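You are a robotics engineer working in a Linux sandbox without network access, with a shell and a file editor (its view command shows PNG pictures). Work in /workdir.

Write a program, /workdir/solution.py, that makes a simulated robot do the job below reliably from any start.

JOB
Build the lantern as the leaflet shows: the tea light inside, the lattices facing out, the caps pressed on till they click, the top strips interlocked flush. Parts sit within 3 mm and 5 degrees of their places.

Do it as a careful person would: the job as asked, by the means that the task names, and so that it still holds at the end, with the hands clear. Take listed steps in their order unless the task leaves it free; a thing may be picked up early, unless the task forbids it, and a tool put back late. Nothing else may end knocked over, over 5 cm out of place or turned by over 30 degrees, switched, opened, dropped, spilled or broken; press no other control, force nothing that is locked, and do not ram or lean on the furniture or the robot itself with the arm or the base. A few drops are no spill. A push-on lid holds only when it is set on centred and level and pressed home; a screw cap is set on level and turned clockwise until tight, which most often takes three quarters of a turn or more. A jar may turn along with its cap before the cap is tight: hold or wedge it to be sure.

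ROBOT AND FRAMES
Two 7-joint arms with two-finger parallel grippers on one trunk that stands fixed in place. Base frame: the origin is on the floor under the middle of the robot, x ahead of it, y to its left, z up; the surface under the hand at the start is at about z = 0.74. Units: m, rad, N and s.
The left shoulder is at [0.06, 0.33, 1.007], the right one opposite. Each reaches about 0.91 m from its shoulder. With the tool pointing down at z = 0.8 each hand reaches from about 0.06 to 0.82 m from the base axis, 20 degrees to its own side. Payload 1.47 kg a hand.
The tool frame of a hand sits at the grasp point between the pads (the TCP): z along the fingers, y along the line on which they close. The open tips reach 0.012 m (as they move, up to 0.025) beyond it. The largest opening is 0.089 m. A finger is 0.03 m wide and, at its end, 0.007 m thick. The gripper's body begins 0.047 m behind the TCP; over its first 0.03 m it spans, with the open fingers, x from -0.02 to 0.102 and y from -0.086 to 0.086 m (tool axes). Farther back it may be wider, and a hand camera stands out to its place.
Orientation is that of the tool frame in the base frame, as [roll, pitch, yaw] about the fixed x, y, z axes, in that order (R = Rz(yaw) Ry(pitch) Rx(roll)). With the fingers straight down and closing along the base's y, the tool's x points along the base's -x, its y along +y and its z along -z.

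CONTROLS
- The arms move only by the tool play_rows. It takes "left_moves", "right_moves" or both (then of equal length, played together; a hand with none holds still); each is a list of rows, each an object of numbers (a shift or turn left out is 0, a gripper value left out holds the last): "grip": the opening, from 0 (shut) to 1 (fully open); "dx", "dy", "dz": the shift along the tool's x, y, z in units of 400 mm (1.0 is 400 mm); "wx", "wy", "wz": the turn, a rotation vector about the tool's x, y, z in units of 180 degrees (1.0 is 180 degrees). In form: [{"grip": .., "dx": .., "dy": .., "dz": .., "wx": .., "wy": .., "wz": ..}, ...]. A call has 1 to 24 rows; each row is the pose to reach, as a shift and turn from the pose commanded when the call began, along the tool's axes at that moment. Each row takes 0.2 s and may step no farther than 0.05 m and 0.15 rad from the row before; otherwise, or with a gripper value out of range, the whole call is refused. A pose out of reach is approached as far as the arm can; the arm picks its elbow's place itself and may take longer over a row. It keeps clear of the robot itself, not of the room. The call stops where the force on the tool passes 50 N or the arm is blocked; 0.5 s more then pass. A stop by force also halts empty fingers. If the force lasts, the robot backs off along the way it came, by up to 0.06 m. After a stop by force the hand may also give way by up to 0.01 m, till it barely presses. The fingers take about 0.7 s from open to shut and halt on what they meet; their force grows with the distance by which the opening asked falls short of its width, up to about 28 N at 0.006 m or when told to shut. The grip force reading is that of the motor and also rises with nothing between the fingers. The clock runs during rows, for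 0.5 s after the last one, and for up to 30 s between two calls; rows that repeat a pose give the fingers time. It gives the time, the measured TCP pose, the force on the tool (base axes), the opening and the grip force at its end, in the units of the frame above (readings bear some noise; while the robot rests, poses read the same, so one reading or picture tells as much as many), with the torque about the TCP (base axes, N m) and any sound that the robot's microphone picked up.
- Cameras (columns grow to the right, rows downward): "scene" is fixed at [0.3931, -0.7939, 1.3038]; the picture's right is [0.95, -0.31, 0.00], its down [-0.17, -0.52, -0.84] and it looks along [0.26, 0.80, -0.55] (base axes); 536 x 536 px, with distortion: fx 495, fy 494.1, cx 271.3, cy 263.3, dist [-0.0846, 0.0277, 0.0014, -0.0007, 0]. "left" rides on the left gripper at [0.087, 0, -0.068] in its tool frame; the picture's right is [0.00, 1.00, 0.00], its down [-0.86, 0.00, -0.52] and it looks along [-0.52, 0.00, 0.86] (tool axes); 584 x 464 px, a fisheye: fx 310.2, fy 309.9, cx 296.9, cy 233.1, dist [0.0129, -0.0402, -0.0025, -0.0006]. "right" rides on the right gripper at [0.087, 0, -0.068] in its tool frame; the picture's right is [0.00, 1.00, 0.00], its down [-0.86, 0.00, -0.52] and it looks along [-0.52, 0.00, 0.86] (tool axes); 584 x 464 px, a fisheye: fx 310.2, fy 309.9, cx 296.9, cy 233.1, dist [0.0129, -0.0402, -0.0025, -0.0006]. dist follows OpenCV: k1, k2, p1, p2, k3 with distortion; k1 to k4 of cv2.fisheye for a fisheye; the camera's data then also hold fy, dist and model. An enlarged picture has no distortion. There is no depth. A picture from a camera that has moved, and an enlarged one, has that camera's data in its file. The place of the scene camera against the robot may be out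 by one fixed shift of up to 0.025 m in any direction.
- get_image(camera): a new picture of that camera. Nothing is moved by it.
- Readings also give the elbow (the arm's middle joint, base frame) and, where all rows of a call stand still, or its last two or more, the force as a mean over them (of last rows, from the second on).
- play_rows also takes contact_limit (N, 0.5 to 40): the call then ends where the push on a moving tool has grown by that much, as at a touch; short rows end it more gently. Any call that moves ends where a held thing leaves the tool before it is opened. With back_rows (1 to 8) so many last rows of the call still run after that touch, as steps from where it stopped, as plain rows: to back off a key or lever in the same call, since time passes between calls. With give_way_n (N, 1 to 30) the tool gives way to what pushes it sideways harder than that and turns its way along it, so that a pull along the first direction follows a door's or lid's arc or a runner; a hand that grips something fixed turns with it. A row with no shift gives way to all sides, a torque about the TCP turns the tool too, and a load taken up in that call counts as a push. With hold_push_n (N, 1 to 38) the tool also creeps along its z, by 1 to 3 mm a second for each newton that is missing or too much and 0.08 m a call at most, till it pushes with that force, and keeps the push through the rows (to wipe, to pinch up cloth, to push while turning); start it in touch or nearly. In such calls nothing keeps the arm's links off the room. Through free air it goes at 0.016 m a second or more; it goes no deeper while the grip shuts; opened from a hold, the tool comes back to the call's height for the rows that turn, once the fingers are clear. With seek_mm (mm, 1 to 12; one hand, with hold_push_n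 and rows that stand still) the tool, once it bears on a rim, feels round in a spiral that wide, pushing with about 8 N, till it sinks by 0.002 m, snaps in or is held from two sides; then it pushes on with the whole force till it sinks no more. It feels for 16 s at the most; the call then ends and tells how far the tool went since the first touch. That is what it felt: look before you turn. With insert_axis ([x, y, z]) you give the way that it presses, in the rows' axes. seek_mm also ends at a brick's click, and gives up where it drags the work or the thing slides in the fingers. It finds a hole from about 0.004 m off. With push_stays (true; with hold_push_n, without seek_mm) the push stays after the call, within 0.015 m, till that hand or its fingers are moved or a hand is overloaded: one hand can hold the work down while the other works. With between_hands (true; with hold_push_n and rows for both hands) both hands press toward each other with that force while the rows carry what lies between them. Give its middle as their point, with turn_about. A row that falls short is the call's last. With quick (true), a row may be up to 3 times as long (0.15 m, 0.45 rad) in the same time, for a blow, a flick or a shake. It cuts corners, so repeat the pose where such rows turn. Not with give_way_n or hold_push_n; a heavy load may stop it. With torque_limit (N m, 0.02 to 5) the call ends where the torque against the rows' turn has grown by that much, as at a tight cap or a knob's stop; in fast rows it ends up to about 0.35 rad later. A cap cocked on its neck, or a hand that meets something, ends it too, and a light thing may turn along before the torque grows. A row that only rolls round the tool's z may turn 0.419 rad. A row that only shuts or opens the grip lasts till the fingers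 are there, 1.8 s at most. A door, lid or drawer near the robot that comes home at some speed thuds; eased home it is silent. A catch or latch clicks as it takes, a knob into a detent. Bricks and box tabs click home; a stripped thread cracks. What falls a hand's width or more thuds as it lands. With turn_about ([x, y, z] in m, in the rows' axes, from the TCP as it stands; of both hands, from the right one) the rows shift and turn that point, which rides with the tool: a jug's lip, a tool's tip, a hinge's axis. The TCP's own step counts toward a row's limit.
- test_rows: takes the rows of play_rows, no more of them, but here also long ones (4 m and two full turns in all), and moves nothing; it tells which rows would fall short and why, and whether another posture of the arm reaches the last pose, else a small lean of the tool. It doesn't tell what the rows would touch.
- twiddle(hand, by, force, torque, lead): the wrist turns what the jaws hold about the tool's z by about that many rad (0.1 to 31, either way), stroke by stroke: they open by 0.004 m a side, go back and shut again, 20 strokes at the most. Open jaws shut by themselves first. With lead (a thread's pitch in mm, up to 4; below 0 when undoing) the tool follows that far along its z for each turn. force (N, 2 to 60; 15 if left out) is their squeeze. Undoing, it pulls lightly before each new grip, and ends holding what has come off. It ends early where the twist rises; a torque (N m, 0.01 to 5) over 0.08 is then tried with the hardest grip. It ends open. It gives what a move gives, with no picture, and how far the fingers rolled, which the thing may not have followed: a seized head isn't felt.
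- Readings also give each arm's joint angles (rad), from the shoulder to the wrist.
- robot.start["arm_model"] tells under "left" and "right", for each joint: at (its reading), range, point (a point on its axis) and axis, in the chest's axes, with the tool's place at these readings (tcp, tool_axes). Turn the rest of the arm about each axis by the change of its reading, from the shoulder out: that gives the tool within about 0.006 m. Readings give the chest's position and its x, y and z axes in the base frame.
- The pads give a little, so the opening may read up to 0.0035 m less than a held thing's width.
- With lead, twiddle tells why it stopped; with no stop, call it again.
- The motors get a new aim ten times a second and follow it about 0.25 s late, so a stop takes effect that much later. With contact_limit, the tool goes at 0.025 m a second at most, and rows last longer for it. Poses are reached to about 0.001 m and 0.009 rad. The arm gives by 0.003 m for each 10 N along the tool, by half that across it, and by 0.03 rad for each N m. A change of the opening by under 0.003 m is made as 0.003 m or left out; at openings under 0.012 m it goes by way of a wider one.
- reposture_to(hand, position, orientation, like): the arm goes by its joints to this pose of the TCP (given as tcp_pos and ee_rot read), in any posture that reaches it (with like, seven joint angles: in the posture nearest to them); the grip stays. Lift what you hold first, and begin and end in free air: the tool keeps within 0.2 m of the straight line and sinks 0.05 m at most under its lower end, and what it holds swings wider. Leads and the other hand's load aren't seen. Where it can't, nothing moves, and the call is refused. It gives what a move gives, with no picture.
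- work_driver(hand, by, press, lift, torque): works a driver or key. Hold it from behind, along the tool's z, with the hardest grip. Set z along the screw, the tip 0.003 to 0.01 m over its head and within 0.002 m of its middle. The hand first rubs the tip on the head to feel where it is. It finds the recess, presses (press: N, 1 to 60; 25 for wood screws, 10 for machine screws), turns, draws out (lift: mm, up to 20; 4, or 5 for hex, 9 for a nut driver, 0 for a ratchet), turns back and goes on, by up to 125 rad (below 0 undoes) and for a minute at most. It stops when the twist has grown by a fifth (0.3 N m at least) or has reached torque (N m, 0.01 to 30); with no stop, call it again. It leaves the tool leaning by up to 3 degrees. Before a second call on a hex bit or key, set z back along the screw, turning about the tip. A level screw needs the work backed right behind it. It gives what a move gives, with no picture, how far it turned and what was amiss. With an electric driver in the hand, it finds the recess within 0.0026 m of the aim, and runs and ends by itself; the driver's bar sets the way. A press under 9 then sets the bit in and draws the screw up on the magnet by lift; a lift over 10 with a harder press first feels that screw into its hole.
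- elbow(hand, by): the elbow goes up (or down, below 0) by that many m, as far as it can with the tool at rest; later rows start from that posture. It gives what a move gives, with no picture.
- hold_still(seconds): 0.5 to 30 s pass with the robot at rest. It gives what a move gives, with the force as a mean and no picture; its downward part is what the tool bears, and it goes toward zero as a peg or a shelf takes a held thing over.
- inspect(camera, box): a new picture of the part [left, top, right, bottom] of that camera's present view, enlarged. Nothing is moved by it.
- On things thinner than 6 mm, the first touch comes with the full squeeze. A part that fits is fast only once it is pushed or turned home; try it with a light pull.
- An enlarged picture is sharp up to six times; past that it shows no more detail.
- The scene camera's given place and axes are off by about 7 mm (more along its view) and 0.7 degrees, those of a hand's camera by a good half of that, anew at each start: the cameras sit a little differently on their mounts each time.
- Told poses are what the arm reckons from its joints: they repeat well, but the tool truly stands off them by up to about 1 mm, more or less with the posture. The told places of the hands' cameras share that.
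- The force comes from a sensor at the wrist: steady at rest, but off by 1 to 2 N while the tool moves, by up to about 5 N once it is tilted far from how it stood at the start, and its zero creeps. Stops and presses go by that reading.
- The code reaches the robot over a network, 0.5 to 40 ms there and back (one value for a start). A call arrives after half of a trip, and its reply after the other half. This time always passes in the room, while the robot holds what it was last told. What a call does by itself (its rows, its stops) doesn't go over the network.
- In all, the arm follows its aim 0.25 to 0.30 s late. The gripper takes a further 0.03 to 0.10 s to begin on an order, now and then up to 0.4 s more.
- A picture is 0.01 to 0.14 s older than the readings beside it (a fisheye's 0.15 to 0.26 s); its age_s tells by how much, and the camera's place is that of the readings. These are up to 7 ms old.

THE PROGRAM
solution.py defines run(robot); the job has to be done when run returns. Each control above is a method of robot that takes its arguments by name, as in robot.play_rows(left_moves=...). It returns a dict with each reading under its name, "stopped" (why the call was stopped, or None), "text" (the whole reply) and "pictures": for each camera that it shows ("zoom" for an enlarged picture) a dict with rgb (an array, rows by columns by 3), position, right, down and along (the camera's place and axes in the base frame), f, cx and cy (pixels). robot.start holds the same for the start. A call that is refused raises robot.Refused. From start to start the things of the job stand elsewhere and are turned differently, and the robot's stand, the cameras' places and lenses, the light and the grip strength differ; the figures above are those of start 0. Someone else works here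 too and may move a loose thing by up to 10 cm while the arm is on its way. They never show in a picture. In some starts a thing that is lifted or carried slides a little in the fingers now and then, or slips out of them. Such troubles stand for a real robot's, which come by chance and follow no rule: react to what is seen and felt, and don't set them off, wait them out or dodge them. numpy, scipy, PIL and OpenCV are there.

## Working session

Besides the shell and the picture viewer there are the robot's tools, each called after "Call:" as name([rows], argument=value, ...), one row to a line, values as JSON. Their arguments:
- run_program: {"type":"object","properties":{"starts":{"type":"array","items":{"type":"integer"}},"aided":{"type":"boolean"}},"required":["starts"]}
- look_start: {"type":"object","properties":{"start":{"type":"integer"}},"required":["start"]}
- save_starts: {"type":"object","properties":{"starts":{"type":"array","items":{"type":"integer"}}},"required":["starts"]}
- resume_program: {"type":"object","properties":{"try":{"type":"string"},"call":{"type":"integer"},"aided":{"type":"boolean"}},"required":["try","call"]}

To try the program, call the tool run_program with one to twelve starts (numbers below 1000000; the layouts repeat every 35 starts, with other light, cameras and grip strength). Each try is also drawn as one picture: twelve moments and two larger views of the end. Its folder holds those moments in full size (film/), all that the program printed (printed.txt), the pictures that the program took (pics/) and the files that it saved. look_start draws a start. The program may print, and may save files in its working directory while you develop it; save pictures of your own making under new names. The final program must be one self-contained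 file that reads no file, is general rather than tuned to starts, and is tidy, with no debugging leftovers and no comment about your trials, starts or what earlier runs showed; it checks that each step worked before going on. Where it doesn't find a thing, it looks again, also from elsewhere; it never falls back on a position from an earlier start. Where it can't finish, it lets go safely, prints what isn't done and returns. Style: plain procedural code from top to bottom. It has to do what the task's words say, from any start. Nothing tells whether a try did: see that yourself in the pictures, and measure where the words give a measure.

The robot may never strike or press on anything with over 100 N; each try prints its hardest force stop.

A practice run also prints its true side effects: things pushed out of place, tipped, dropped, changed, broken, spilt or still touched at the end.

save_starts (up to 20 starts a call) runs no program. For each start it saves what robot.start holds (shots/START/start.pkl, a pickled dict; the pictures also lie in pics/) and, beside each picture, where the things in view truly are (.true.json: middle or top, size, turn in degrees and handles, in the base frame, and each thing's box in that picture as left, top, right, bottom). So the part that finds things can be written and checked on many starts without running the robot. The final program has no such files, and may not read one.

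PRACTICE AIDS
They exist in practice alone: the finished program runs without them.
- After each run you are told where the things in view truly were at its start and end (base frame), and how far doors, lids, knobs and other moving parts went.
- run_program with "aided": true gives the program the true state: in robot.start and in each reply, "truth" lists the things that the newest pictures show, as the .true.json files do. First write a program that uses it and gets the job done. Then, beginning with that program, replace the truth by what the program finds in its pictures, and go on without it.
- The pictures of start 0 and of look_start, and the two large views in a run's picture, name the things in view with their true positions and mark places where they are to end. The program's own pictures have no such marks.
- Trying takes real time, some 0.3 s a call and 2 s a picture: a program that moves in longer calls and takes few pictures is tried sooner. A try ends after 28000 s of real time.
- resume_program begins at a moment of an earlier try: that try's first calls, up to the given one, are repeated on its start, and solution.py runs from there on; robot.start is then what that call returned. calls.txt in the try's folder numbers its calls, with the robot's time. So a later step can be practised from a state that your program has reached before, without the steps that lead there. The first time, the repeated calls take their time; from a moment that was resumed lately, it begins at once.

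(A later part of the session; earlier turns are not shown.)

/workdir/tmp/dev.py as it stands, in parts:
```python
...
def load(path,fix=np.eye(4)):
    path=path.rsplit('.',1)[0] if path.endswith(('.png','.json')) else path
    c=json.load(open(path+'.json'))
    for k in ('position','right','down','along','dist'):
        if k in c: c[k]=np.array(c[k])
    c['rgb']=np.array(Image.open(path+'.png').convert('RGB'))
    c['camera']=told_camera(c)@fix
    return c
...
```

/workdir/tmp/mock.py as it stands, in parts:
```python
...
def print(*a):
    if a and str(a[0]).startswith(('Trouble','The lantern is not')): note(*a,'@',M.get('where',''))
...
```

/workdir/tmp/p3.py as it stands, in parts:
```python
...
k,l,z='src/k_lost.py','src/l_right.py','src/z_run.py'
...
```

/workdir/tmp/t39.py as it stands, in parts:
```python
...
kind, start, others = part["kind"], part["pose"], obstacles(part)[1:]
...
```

```bash
cd /workdir && cat > solution.py <<'E'
def run(robot):
    print("\n".join(l[:200] for l in robot.start["text"].split("\n") if not l.startswith(("chest",)) and "joint" not in l and "moment" not in l))
    robot.get_image(camera="scene")
E
python - <<'E'
import json,numpy as np
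from PIL import Image, ImageDraw
N=['355','357','360','362']; S=400
o=Image.new('RGB',(4*S,S))
for k,n in enumerate(N):
    f=f'runs/066_start980023/pics/{n}_zoom'
    im=Image.open(f+'.png').convert('RGB').resize((S,S)); ImageDraw.Draw(im).text((4,4),n,fill=(255,255,0)); o.paste(im,(k%4*S,k//4*S))
    j=json.load(open(f+'.json')); p=np.array(j['position']); d=np.array(j['along'])+np.array(j['right'])*(292-j['cx'])/j['f']+np.array(j['down'])*(292-j['cy'])/j['f']; print(n,p,(p+d*(0.749-p[2])/d[2]).round(3))
o.save('tmp/v.png')
for n in ('083',): print(json.load(open(f'runs/066_start980034/pics/{n}_zoom.json')))
E
sed -n 268,290p runs/066_start980023/calls.txt | tr '\n' ';'
```

```text
355 [ 0.8619 -0.0998  0.9537] [ 0.89  -0.048  0.749]
357 [ 0.8714 -0.0749  0.9574] [ 0.889 -0.046  0.749]
360 [0.8084 0.0575 0.9138] [ 0.872 -0.043  0.749]
362 [ 0.7792 -0.0215  0.9295] [ 0.882 -0.045  0.749]
{'position': [0.5698, -0.0679, 0.8824], 'right': [0.4976, -0.8675, -0.0008], 'down': [-0.7411, -0.4256, 0.5192], 'along': [-0.4507, -0.2577, -0.8547], 'f': 1241.4, 'cx': 308.7, 'cy': 231.9, 'age_s': 0.221}
268 492.0 s play_rows;269 492.0 s inspect;270 495.5 s play_rows;271 496.7 s reposture_to;272 503.5 s play_rows;273 504.5 s play_rows;274 504.5 s inspect;275 505.6 s play_rows;276 507.7 s play_rows;277 508.9 s play_rows;278 514.3 s play_rows;279 515.1 s play_rows;280 515.1 s get_image;281 519.7 s play_rows;282 519.7 s get_image;283 524.3 s play_rows;284 524.4 s get_image;285 529.2 s play_rows;286 529.2 s get_image;287 533.2 s play_rows;288 533.2 s get_image;289 538.0 s play_rows;290 538.0 s get_image;
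```

View /workdir/tmp/v.png

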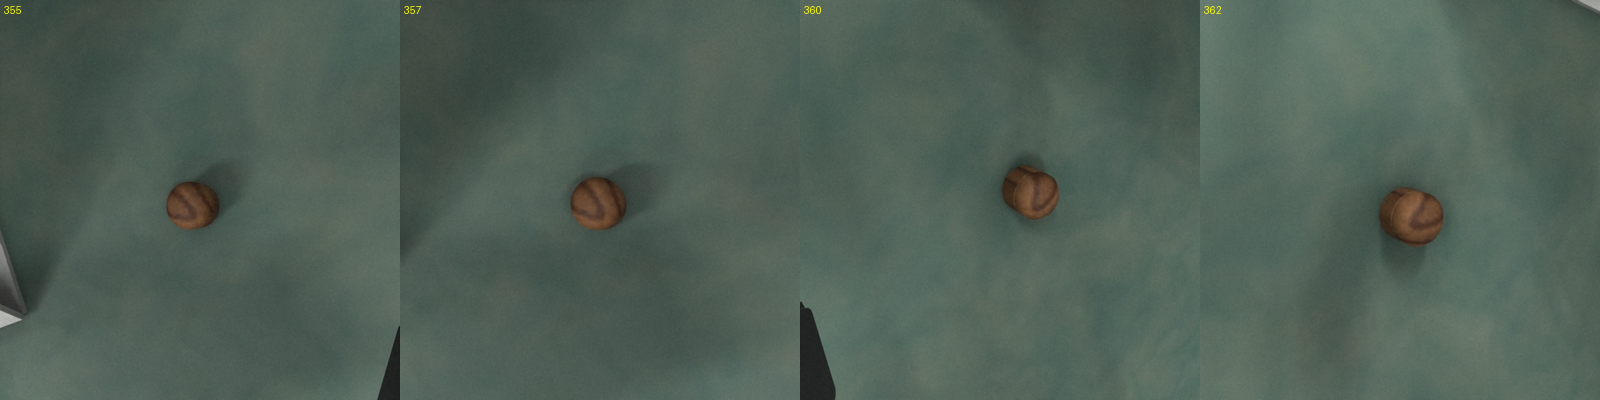

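Call:
resume_program(try="066_start980034", call=71)

```text
start 980034: the program ran to its end; ended at 172 s after 1 calls; force stops 0; side effects: lamp light is still touched; picture: runs/067_start980034/film.png
truly, at the start (base frame, m): 
truly, at the end (base frame, m): 
time_s: 171.8
left_tcp_pos: [0.5853, 0.1283, 0.9181]
left_ee_rot: [-3.087, -0.108, -0.848]
left_contact_force: [0.1, -0.1, 0.1]
left_width: 0.0372
left_finger_force: 27.4
left_elbow: [0.1851, 0.2979, 1.275]
right_tcp_pos: [0.329, -0.5999, 1.1198]
right_ee_rot: [3.141, 0.0, -0.703]
right_contact_force: [-0.4, -0.4, 0.0]
right_width: 0.0221
right_finger_force: 0.1
right_elbow: [0.0088, -0.3269, 1.3002]
```

```bash
cd /workdir && ls runs/066_start980023/pics/*.png | xargs -n1 basename | grep "^3[01]" | tr '\n' ' '; python - <<'E'
import json,glob,numpy as np
for f in sorted(glob.glob('/workdir/runs/066_start980023/pics/3[01]*_zoom.json')):
    j=json.load(open(f)); p=np.array(j['position']); d=np.array(j['along'])+np.array(j['right'])*(292-j['cx'])/j['f']+np.array(j['down'])*(292-j['cy'])/j['f']; print(f[-13:],p,j['along'],(p+d*(0.749-p[2])/d[2]).round(3))
E
sed -n '/^def arm_posture/,/^def aim/p' src/d_arm.py | head -60
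```

```text
300_zoom.png 306_zoom.png 311_zoom.png 317_right.png 300_zoom.json [0.6808 0.3396 1.0163] [-0.4735, -0.1991, -0.8581] [0.533 0.277 0.749]
306_zoom.json [0.6812 0.3396 1.0221] [-0.4762, -0.2023, -0.8557] [0.731 0.21  0.749]
311_zoom.json [ 0.8472 -0.0463  0.9072] [0.2377, -0.0037, -0.9714] [ 0.873 -0.043  0.749]
def arm_posture(hand, poses):
    """For tool poses: the middle of the wrist, the way from there to the tool's axis, and the angle from fingers to forearm."""
    fingers = poses[..., :3, 2]
    out = poses[..., :3, 3] - WRIST_TO_TCP * fingers - cell["shoulder"][hand]
    across = unit(out - dot(out, fingers)[..., None] * fingers)
    out = out - WRIST_OFFSET * across
    stretch = np.linalg.norm(out, axis=-1)
    at_wrist = np.arccos(np.clip((FOREARM ** 2 + stretch ** 2 - UPPER_ARM ** 2) / (2 * FOREARM * stretch), -1, 1))
    return cell["shoulder"][hand] + out, across, np.arctan2(dot(out, across), dot(out, fingers)) - at_wrist


def ease(hand, poses):
    """How far the arm is from its limits at these tool poses: below 0 is too near them, 1 or more is comfortable."""
    wrist, across, slope = arm_posture(hand, poses)
    stretch = np.linalg.norm(wrist - cell["shoulder"][hand], axis=-1)
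    roll_room = np.arccos(np.clip(-dot(poses[..., :3, 0], across), -1, 1))
    elbow_room = np.linalg.norm(wrist - cell["shoulder"][other_hand(hand)], axis=-1)
    misses = [np.linalg.norm((poses - T) * (0.15, 0.15, 0.15, 1), axis=(-2, -1)) / 0.02 - 2 for T in cell["missed"][hand]]
    return np.min([(0.642 - stretch) / 0.06, (stretch - 0.2) / 0.06, (slope - FOREARM_BEND - 0.15) / 0.4,
                   (roll_room - 0.75) / 0.5, (wrist[..., 0] - 0.17) / 0.06, (elbow_room - 0.25) / 0.06] + misses, axis=0)


def between(hand, start, end, step=0.04, swing=0.12):
    """Poses from start (left out) to end, in steps of at most that length and turn."""
    (yaw0, lean0), (yaw1, lean1) = yaw_and_lean(hand, start), yaw_and_lean(hand, end)
    shift = end[:3, 3] - start[:3, 3]
    count = max(1, int(np.ceil(max(np.linalg.norm(shift) / step, (abs(yaw1 - yaw0) + np.linalg.norm(lean1 - lean0)) / swing))))
    return [aim(start[:3, 3] + f * shift, yaw0 + f * (yaw1 - yaw0), lean0 + f * (lean1 - lean0))
            for f in np.arange(1, count + 1) / count]


def play(hand, poses, width=None, **options):
    """Send the tool through the poses and keep track of its commanded pose. Returns why it was stopped, or None."""
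    for first in range(0, len(poses), 24):
        chunk, start = poses[first:first + 24], cell["command"][hand]
        steps = [to_vector(inverse(start) @ T) / ([0.4] * 3 + [np.pi] * 3) for T in chunk]
        rows = [dict(zip(("dx", "dy", "dz", "wx", "wy", "wz"), step.tolist())) for step in steps]
        if width is not None:
            rows[0]["grip"] = float(np.clip(width / FULL_OPENING, 0, 1))
        stopped = call("play_rows", **{hand + "_moves": rows}, **options)["stopped"]
        cell["command"][hand] = chunk[-1]
        if stopped:
            way = unit(chunk[-1][:3, 3] - start[:3, 3])
            on_line = shifted(start, way * dot(tool(hand)[:3, 3] - start[:3, 3], way))
            cell["command"][hand] = on_line if "line" in stopped else tool(hand)
            return stopped
    return None
```

Call:
resume_program(try="066_start980023", call=276)

```text
start 980023: the program ran to its end; ended at 508 s after 1 calls; force stops 0; side effects: none; picture: runs/068_start980023/film.png
truly, at the start (base frame, m): lantern base middle [0.759, 0.208, 0.751], turned 103.0 degrees; battery tea light middle [0.483, 0.218, 0.76], turned 150.0 degrees; grooved post middle [0.57, 0.08, 0.826], turned -180.0 degrees; lattice panel middle [0.58, 0.43, 0.806], turned -90.0 degrees; notched strip middle [0.6, -0.22, 0.748], turned -171.0 degrees; grooved post middle [0.635, 0.08, 0.826], turned 90.0 degrees; lattice panel middle [0.64, 0.43, 0.806], turned -90.0 degrees; notched strip middle [0.561, 0.292, 0.748], turned 151.0 degrees; grooved post middle [0.7, 0.08, 0.826], turned 90.0 degrees; lattice panel middle [0.7, 0.43, 0.806], turned -90.0 degrees; notched strip middle [0.662, -0.044, 0.748], turned -61.0 degrees; grooved post middle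 [0.765, 0.08, 0.826], turned -180.0 degrees; lattice panel middle [0.76, 0.43, 0.806], turned -90.0 degrees; notched strip middle [0.736, -0.064, 0.748], turned -99.0 degrees; lantern top frame middle [0.726, 0.606, 0.747], turned 5.0 degrees; cherry cap middle [0.573, 0.213, 0.749], turned -176.0 degrees
truly, at the end (base frame, m): lantern base middle [0.623, 0.255, 0.751], turned 113.0 degrees; battery tea light middle [0.623, 0.254, 0.776], turned 142.0 degrees; grooved post middle [0.551, 0.284, 0.83], turned -67.0 degrees; lattice panel middle [0.644, 0.204, 0.824], turned 23.0 degrees; notched strip middle [0.6, -0.22, 0.748], turned -171.0 degrees; grooved post middle [0.652, 0.327, 0.83], turned -157.0 degrees; lattice panel middle [0.674, 0.277, 0.824], turned 113.0 degrees; notched strip middle [0.54, -0.048, 0.748], turned -135.0 degrees; grooved post middle [0.593, 0.183, 0.83], turned 23.0 degrees; lattice panel middle [0.572, 0.234, 0.824], turned -67.0 degrees; notched strip middle [0.662, -0.044, 0.748], turned -61.0 degrees; grooved post middle [0.695, 0.225, 0.83], turned 112.0 degrees; lattice panel middle [0.602, 0.306, 0.824], turned -157.0 degrees; notched strip middle [0.736, -0.064, 0.748], turned -99.0 degrees; lantern top frame middle [0.623, 0.255, 0.894], turned -67.0 degrees; cherry cap middle [0.54, -0.11, 0.749], turned 153.0 degrees
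time_s: 507.7
left_tcp_pos: [0.3302, 0.6002, 1.1201]
left_ee_rot: [3.141, 0.0, 0.702]
left_contact_force: [0.2, 0.0, -0.1]
left_width: 0.0423
left_finger_force: 0.1
left_elbow: [0.0279, 0.3072, 1.3021]
right_tcp_pos: [0.8619, -0.048, 0.7744]
right_ee_rot: [3.141, -0.789, 0.0]
right_contact_force: [-0.8, -1.6, -0.3]
right_width: 0.0339
right_finger_force: 0.0
right_elbow: [0.3421, -0.233, 1.0131]
```

```bash
cd /workdir && grep -n "UPPER_ARM.*=\|WRIST_TO_TCP.*=" src/*.py; grep -n '"cap"' src/b_shapes.py; grep -n -A12 "def cap_shape\|def turned\|def lathe\|def round_shape" src/b_shapes.py | head -40; ls -d runs/0[3-6]*_start* | awk -F start '{ if ($2%35==23) print $0}'; cat tmp/x_resume.py tmp/x_one.py tmp/r1.py
```

```text
src/d_arm.py:8:UPPER_ARM, FOREARM, FOREARM_BEND, WRIST_OFFSET, WRIST_TO_TCP = 0.2977, 0.351, 0.2225, 0.0763, 0.2467
140:          "frame": frame_shape(), "cap": cap_shape(), "lower strip": strip_shape(True), "upper strip": strip_shape(False)}
43:def lathe(profile, **how):
44-    return loft([(circle(radius), z) for radius, z in profile], **how)
45-
46-
47-def box(x0, x1, y0, y1, z0, z1):
48-    """A box as its pose and half sizes."""
49-    low, high = np.array([x0, y0, z0]) * MM, np.array([x1, y1, z1]) * MM
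50-    return pose((low + high) / 2), np.abs(high - low) / 2
51-
52-
53-def round_boxes(radius, low, high):
54-    """Boxes that fill an upright cylinder from inside."""
55-    T, half = box(-0.92 * radius, 0.92 * radius, -0.38 * radius, 0.38 * radius, low, high)
--
124:def cap_shape():
125-    edges = lathe([(10, 0), (10, 11.5), (9.6, 13.6), (8.6, 15.5), (7, 17), (5, 18.2), (2.6, 18.9), (0.3, 19.2)], rims=(True, False))
126-    return shape(edges, round_boxes(10, 0, 14) + round_boxes(6, 14, 18), 1.5)
127-
128-
129-def strip_shape(notches_up):
130-    side = [(56, -8), (56, 8)]
131-    for x in (21, -21):
132-        side += [(x + 4.3, 8), (x + 4.3, 0), (x - 4.3, 0), (x - 4.3, 8)]
133-    side = np.array(side + [(-56, 8), (-56, -8)], float) * (1 if notches_up else -1) + (0, 8)
134-    kept = (0, 8) if notches_up else (8, 16)
135-    boxes = [box(-56, 56, -4, 4, *kept)] + [box(a, b, -4, 4, 0, 16) for a, b in ((-56, -25.3), (-16.7, 16.7), (25.3, 56))]
136-    return shape(prism(side, -4, 4, 1.0), boxes, 2.0, turn((np.pi / 2, 0, 0)))
runs/053_start408
runs/058_start805023
runs/066_start980023
runs/068_start980023

def restore(robot, run, k=-1):
    import glob
    f = sorted(glob.glob("/workdir/runs/%s/snap_*.pkl" % run))[k] if k < 0 else "/workdir/runs/%s/snap_%04d.pkl" % (run, k)
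    cell.update(pickle.load(open(f, "rb")))
    cell.update(robot=robot, reading=robot.start); cell.setdefault("backdrop", cell.get("colours")); note_table(cell["area"]); cell["leaflet"] = [B for B in cell["fixtures"] if abs(B[1][1] - 0.212) < 1e-6]; cell.setdefault("missed", {h: [] for h in HANDS})
    r = call("hold_still", seconds=0.5)
    for h in HANDS: cell["command"][h] = tool(h)
def say(*a): print("!", *a)
def F(h): return np.array(cell["reading"][h + "_contact_force"])
def true(name, near_xy, camera="scene"):
    r = call("get_image", camera=camera)
    c = [t for t in r["truth"] if name in t["name"]]
    t = min(c, key=lambda t: np.linalg.norm(np.array(t["centre"][:2]) - near_xy)); say(t["centre"], t["yaw"], t["tilt"], t["foot_top_z"]); return t

def recover_one(robot, run, k, kind="panel", steps=8):
    restore(robot, run, k)
    P = [p for p in cell["parts"] if p.get("lost") is False and "seat" not in p and p["kind"] == kind][0]
    def step():
        advance(P) or (drag_to_edge(P) if kind == "panel" else drag_clear(P))
    try:
        for _ in range(steps):
            if "seat" not in P: attempt(step)
    except Trouble as t: say(t)
    say("seated" if "seat" in P else "not seated")
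_set_opening = set_opening
def set_opening(hand, width):
    slanted = width == CAGE or abs(opening(hand) - CAGE) < 0.002
    if slanted: call("get_image", camera=hand)
    _set_opening(hand, width)
    if slanted: call("get_image", camera=hand); call("get_image", camera="scene")
def run(robot):
    recover_one(robot, "043_start317", 477, "cap", 10)
```

```bash
cd /workdir && python tmp/final.py && wc -l solution.py src/*.py && cat src/i_plan.py
```

```text
2529 lines; longest 169
  2528 solution.py
    74 src/a_geom.py
   140 src/b_shapes.py
   176 src/c_fit.py
   103 src/d_arm.py
    72 src/e_map.py
   121 src/f_find.py
   192 src/g_move.py
   248 src/h_look.py
   188 src/i_plan.py
   507 src/j_work.py
   365 src/k_lost.py
   270 src/l_right.py
   105 src/z_run.py
  5089 total


# ---------------------------------------------------------------- choosing a grasp

def places(kind):
    """Where a part of this kind belongs, in the base's axes: (name of the place, pose), with every turn that is as good."""
    quarter = [level(0, 0, 0, k * np.pi / 2) for k in range(4)]
    any_turn = np.arange(12) * np.pi / 6
    if kind == "light":
        return [(0, level(0, 0, 16 * MM, yaw)) for yaw in any_turn]
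    if kind == "post":
        return [(k, quarter[k] @ level(-55 * MM, -55 * MM, 22 * MM)) for k in range(4)]
    if kind == "panel":
        return [(k, quarter[k] @ level(0, -55 * MM, 22 * MM)) for k in range(4)]
    if kind == "frame":
        return [(0, quarter[k] @ level(0, 0, 147 * MM)) for k in range(4)]
    if kind == "cap":
        return [(k, quarter[k] @ level(-55 * MM, -55 * MM, 161 * MM, yaw)) for k in range(4) for yaw in any_turn]
    return [(k, quarter[k] @ level(0, -21 * MM, 153 * MM, yaw)) for k in range(4) for yaw in (0, np.pi)]


def free_places(kind):
    taken = [part["place"] for part in seated() if part["kind"] == kind]
    if kind.endswith("strip"):
        lower = [part["place"] for part in seated() if part["kind"] == "lower strip"]
        if lower:
            taken += [k for k in range(4) if (k % 2 == lower[0] % 2) == (kind == "upper strip")]
    return [(name, seat) for name, seat in places(kind) if name not in taken]


def seated():
    return [part for part in cell["parts"] if "seat" in part]


def of_kind(kind):
    return [part for part in cell["parts"] if part["kind"] == kind]


def pinch(point, yaw, tilt, thickness, across=0.0, depth=0.0):
    """A grasp in the part's axes, with the pads' spot (across, depth behind their tips) at the point. Lengths in mm."""
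    T = aim((0, 0, 0), yaw, -tilt * np.array([np.cos(yaw), np.sin(yaw)]))
    spot = np.array([across * MM, 0, tip_reach(thickness * MM) - depth * MM])
    T = shifted(T, np.array(point) * MM - T[:3, :3] @ spot)
    return dict(pose=T, closing=T, thickness=thickness * MM, width=thickness * MM + 2 * SPARE, cost=tilt if tilt > 0 else -1.5 * tilt)


def askew(grasp, point, roll, swivel):
    """The grasp begun with the hand rolled or swivelled about the point, for more reach; the part turns to match as the fingers shut."""
    closing = pose(np.array(point) * MM, turn((roll, 0, swivel))) @ pose(-np.array(point) * MM) @ grasp["pose"]
    return dict(grasp, closing=closing, width=grasp["width"] + 0.044 * abs(np.tan(swivel)), cost=grasp["cost"] + 0.4 + abs(roll) + abs(swivel))


def low_pinch(x, y, lowest, yaw, tilt, thickness, aside=0.0):
    """A grasp whose lowest finger corner is at that height; when tilted, the pads take the part nearer to that corner."""
    across = -aside * np.clip(tilt / (25 * DEG), -1, 1)
    return pinch((x, y, lowest + 15 * abs(np.sin(tilt)) + across * np.sin(tilt)), yaw, tilt, thickness, across)


def grasps(kind):
    tilts = np.array([0, 10, 20, 30, 40, 45, 50, 55, -10, -20, -30]) * DEG
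    half_turns, quarter_turns, any_turn = (np.arange(n) * 2 * np.pi / n for n in (2, 4, 24))
    if kind == "light":
        return [low_pinch(0, 0, 9, yaw, tilt, 38, 8) for yaw in any_turn for tilt in tilts]
    if kind == "cap":
        return [low_pinch(0, 0, 3, yaw, tilt, 20, 9) for yaw in any_turn for tilt in tilts]
    if kind == "post":
        return [pinch((0, 0, 103), yaw, tilt, 22, depth=19) for yaw in quarter_turns for tilt in tilts]
    if kind == "panel":
        square = [pinch((0, 0, 103), yaw, tilt, 6, depth=19) for yaw in half_turns for tilt in tilts]
        return square + [askew(grasp, (0, 0, 103), roll * DEG, 0) for grasp in square for roll in (-3, 3)]
    if kind == "frame":
        return [low_pinch(56 * np.cos(side), 56 * np.sin(side), 2.5, side + np.pi / 2 + yaw, tilt, 28)
                for side in quarter_turns for yaw in half_turns for tilt in tilts[abs(tilts) < 25 * DEG]]
    choices = []
    for x, yaw, tilt, swivel in itertools.product((0, -40, 40), half_turns, tilts, (0, -15, 15, -30, 30, -45, 45)):
        grasp = low_pinch(x, 0, 3, yaw, tilt, 8, 3)
        grasp["cost"] += 0.35 * (x != 0)
        if not swivel or not x:
            choices.append(askew(grasp, (x, 0, 0), 0, swivel * DEG) if swivel else grasp)
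    return choices


def grip_spots(kind):
    """Where any two fingers can take a part: a point (mm), the line on which they close, and the thickness there."""
    x, y = np.eye(3)[:2]
    if kind in ROUND:
        point, thickness = ((0, 0, 9), 38) if kind == "light" else ((0, 0, 8), 20)
        return [(point, turn(UP * a) @ x, thickness) for a in np.arange(12) * np.pi / 12]
    if kind == "post":
        spots = [(z * UP + aside * np.cross(line, UP), line, 22) for line in (x, y) for aside in (-6, 0, 6) for z in (8, 35, 65, 92, 117)]
        return spots + [(-7 * UP, line, 14) for line in (x, y)]
    if kind == "panel":
        return [((u, 0, z), y, 6) for u in (-38, -19, 0, 19, 38) for z in (10, 36, 62, 88, 114) if abs(u) > 30 or abs(z - 62) > 30]
    if kind == "frame":
        return [(56 * line + 7 * UP, line, 28) for line in (x, -x, y, -y)]
    return [((u, 0, 8), y, 8) for u in (0, -40, 40)] + [((u, v, 8), UP, 16) for u in (0, -8, 8, -40, 40) for v in (-1.5, 1.5)]


@functools.cache
def any_grasps(kind):
    """Grasps from every side, for a part that has fallen. A round one may also be let go tilted, to settle by itself.
    A panel's free edge may also be taken aslant, with the fingers open wide; it lines up with them as it is lifted."""
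    choices, middle = [], middle_of(kind)
    for (point, line, thickness), sign in itertools.product(grip_spots(kind), (1, -1)):
        first = unit(np.cross(line, UP if abs(line[2]) < 0.5 else (1, 0, 0)))
        tried = []
        for angle, depth, across in itertools.product(np.arange(36) * 10 * DEG, (2.5, 5, 9, 14), (0, -8, 8, -12.5, 12.5)):
            fingers = turn(line * angle) @ first
            axes = np.c_[np.cross(sign * line, fingers), sign * line, fingers]
            T = pose(np.array(point) * MM - axes @ (across * MM, 0, tip_reach(thickness * MM) - depth * MM), axes)
            cost = 1 / depth + 0.01 * abs(across) + 2 * np.linalg.norm(np.array(point) * MM - middle)
            tried.append(dict(pose=T, closing=T, thickness=thickness * MM, width=thickness * MM + 2 * SPARE, cost=cost))
        poses, body = np.array([grasp["pose"] for grasp in tried]), SHAPES[kind]["boxes"]
        clear = np.minimum(gaps(poses, gripper_boxes(thickness * MM + 2 * SPARE), body), gaps(backed_off(poses), gripper_boxes(0), body)) > 4 * MM
        choices += itertools.compress(tried, clear)
    for grasp, tilt in itertools.product(choices * (kind in ROUND), (-25, 25)):
        tilted = pose(middle + UP * 0.007, turn(grasp["pose"][:3, 1] * tilt * DEG)) @ pose(-middle) @ grasp["pose"]
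        choices.append(dict(grasp, pose=tilted, cost=grasp["cost"] + 0.2))
    for grasp, roll in itertools.product(choices * (kind == "panel"), (-28, 28)):
        closing = grasp["pose"] @ pose(UP * 0.015, turn((roll * DEG, 0, 0))) @ pose(-UP * 0.015)
        if grasp["cost"] < 0.35 and gaps([closing, backed_off(closing, 0.02)], gripper_boxes(0.05), SHAPES[kind]["boxes"]).min() > 4 * MM:
            choices.append(dict(grasp, closing=closing, width=0.05, cost=grasp["cost"] + 1))
    return choices


# For each kind, in m: how far it rises to come free where it stood, and how far it sinks into its place.
LIFT = {"post": 0.022, "panel": 0.022}
SINK = {"light": 0.006, "post": 0.013, "panel": 0.125, "frame": 0.025, "cap": 0.011, "lower strip": 0.008, "upper strip": 0.016}
HOVER, BACK_OFF, SPARE = 0.012, 0.04, 0.007


def approach_height(kind):
    """How high over its place a part arrives; a panel has to clear the posts' pins as well."""
    return SINK[kind] + HOVER + (0.023 if kind == "panel" else 0)


def backed_off(T, by=BACK_OFF):
    return shifted(T, -by * T[..., :3, 2])


def clear_to_grip(hand, T, grasp, width, others, rise):
    """Whether the fingers, open that far, get to the pose and away, and the shut ones get that far up from it."""
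    return (room(hand, [backed_off(T, BACK_OFF * f) for f in (0, 0.25, 0.5, 0.75, 1)], width, others).min() > 1.5 * MM
            and room(hand, [shifted(T, UP * rise * f) for f in (0.3, 0.6, 1)], grasp["thickness"], others).min() > 1.5 * MM)


def clear_to_turn(part, grasp, others):
    """Whether the part has room to turn as the fingers shut on it."""
    swing = to_vector(grasp["closing"] @ inverse(grasp["pose"]))
    clear = gaps([part["pose"] @ from_vector(f * swing) for f in np.linspace(0, 1, 5)], SHAPES[part["kind"]]["boxes"], others[1:])
    return clear[0] < 0 or clear.min() > min(clear[0], 6 * MM) - 1 * MM


def workable(poses, width):
    """Whether the fingers point downward at these poses, and the gripper stays above the table unless it is beyond its edge."""
    middles, halves = np.array([(T[:3, 3], half) for T, half in gripper_boxes(width)]).transpose(1, 2, 0)
    lowest = (poses[:, 2, :3] @ middles - abs(poses[:, 2, :3]) @ halves).min(axis=1) + poses[:, 2, 3]
    return (poses[:, 2, 2] < -0.45) & ((lowest > cell["table"] + 1.5 * MM) | ~on_table(poses[:, :3, 3], 0))


def plan(part, targets, rise, others=None, choices=None, hands=HANDS):
    """The best hand, grasp and target (its number) for taking the part to one of the target poses, or None."""
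    patience = 40 if choices else 2000
    choices, lift = choices or grasps(part["kind"]), LIFT.get(part["kind"], 0.01)
    picks = part["pose"] @ np.array([grasp["closing"] for grasp in choices])
    usable = workable(picks, choices[0]["thickness"])
    choices, picks = list(itertools.compress(choices, usable)), picks[usable]
    if not choices:
        return None
    puts = np.array(targets)[:, None] @ np.array([grasp["pose"] for grasp in choices])
    t, g = np.nonzero([workable(put, choices[0]["thickness"]) for put in puts])
    costs, options = np.array([grasp["cost"] for grasp in choices]), []
    for hand in hands:
        at_pick = np.min([ease(hand, T) for T in (picks, backed_off(picks), shifted(picks, UP * lift))], axis=0)[g]
        at_put = np.min([ease(hand, T) for T in (puts[t, g], backed_off(puts[t, g]), shifted(puts[t, g], UP * rise))], axis=0)
        scores = 0.6 * np.minimum(at_pick, 0.4) + 0.6 * np.minimum(at_put, 0.6) + 0.02 * np.minimum(at_put + at_pick, 3) - costs[g]
        options += [(scores[k], hand, g[k], t[k]) for k in np.flatnonzero(np.minimum(at_pick, at_put) > 0)]
    others, can_pick, misses = others or obstacles(part), {}, 0
    for score, hand, g, t in sorted(options, reverse=True):
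        grasp = choices[g]
        if (hand, g) not in can_pick:
            can_pick[hand, g] = clear_to_grip(hand, picks[g], grasp, grasp["width"], others, lift) and clear_to_turn(part, grasp, others)
        if can_pick[hand, g] and clear_to_grip(hand, puts[t, g], grasp, grasp["thickness"] + 2 * SPARE, others, rise):
            return dict(hand=hand, grasp=grasp, target=t, score=score)
        misses += can_pick[hand, g]
        if misses > patience:
            break
    return None
```

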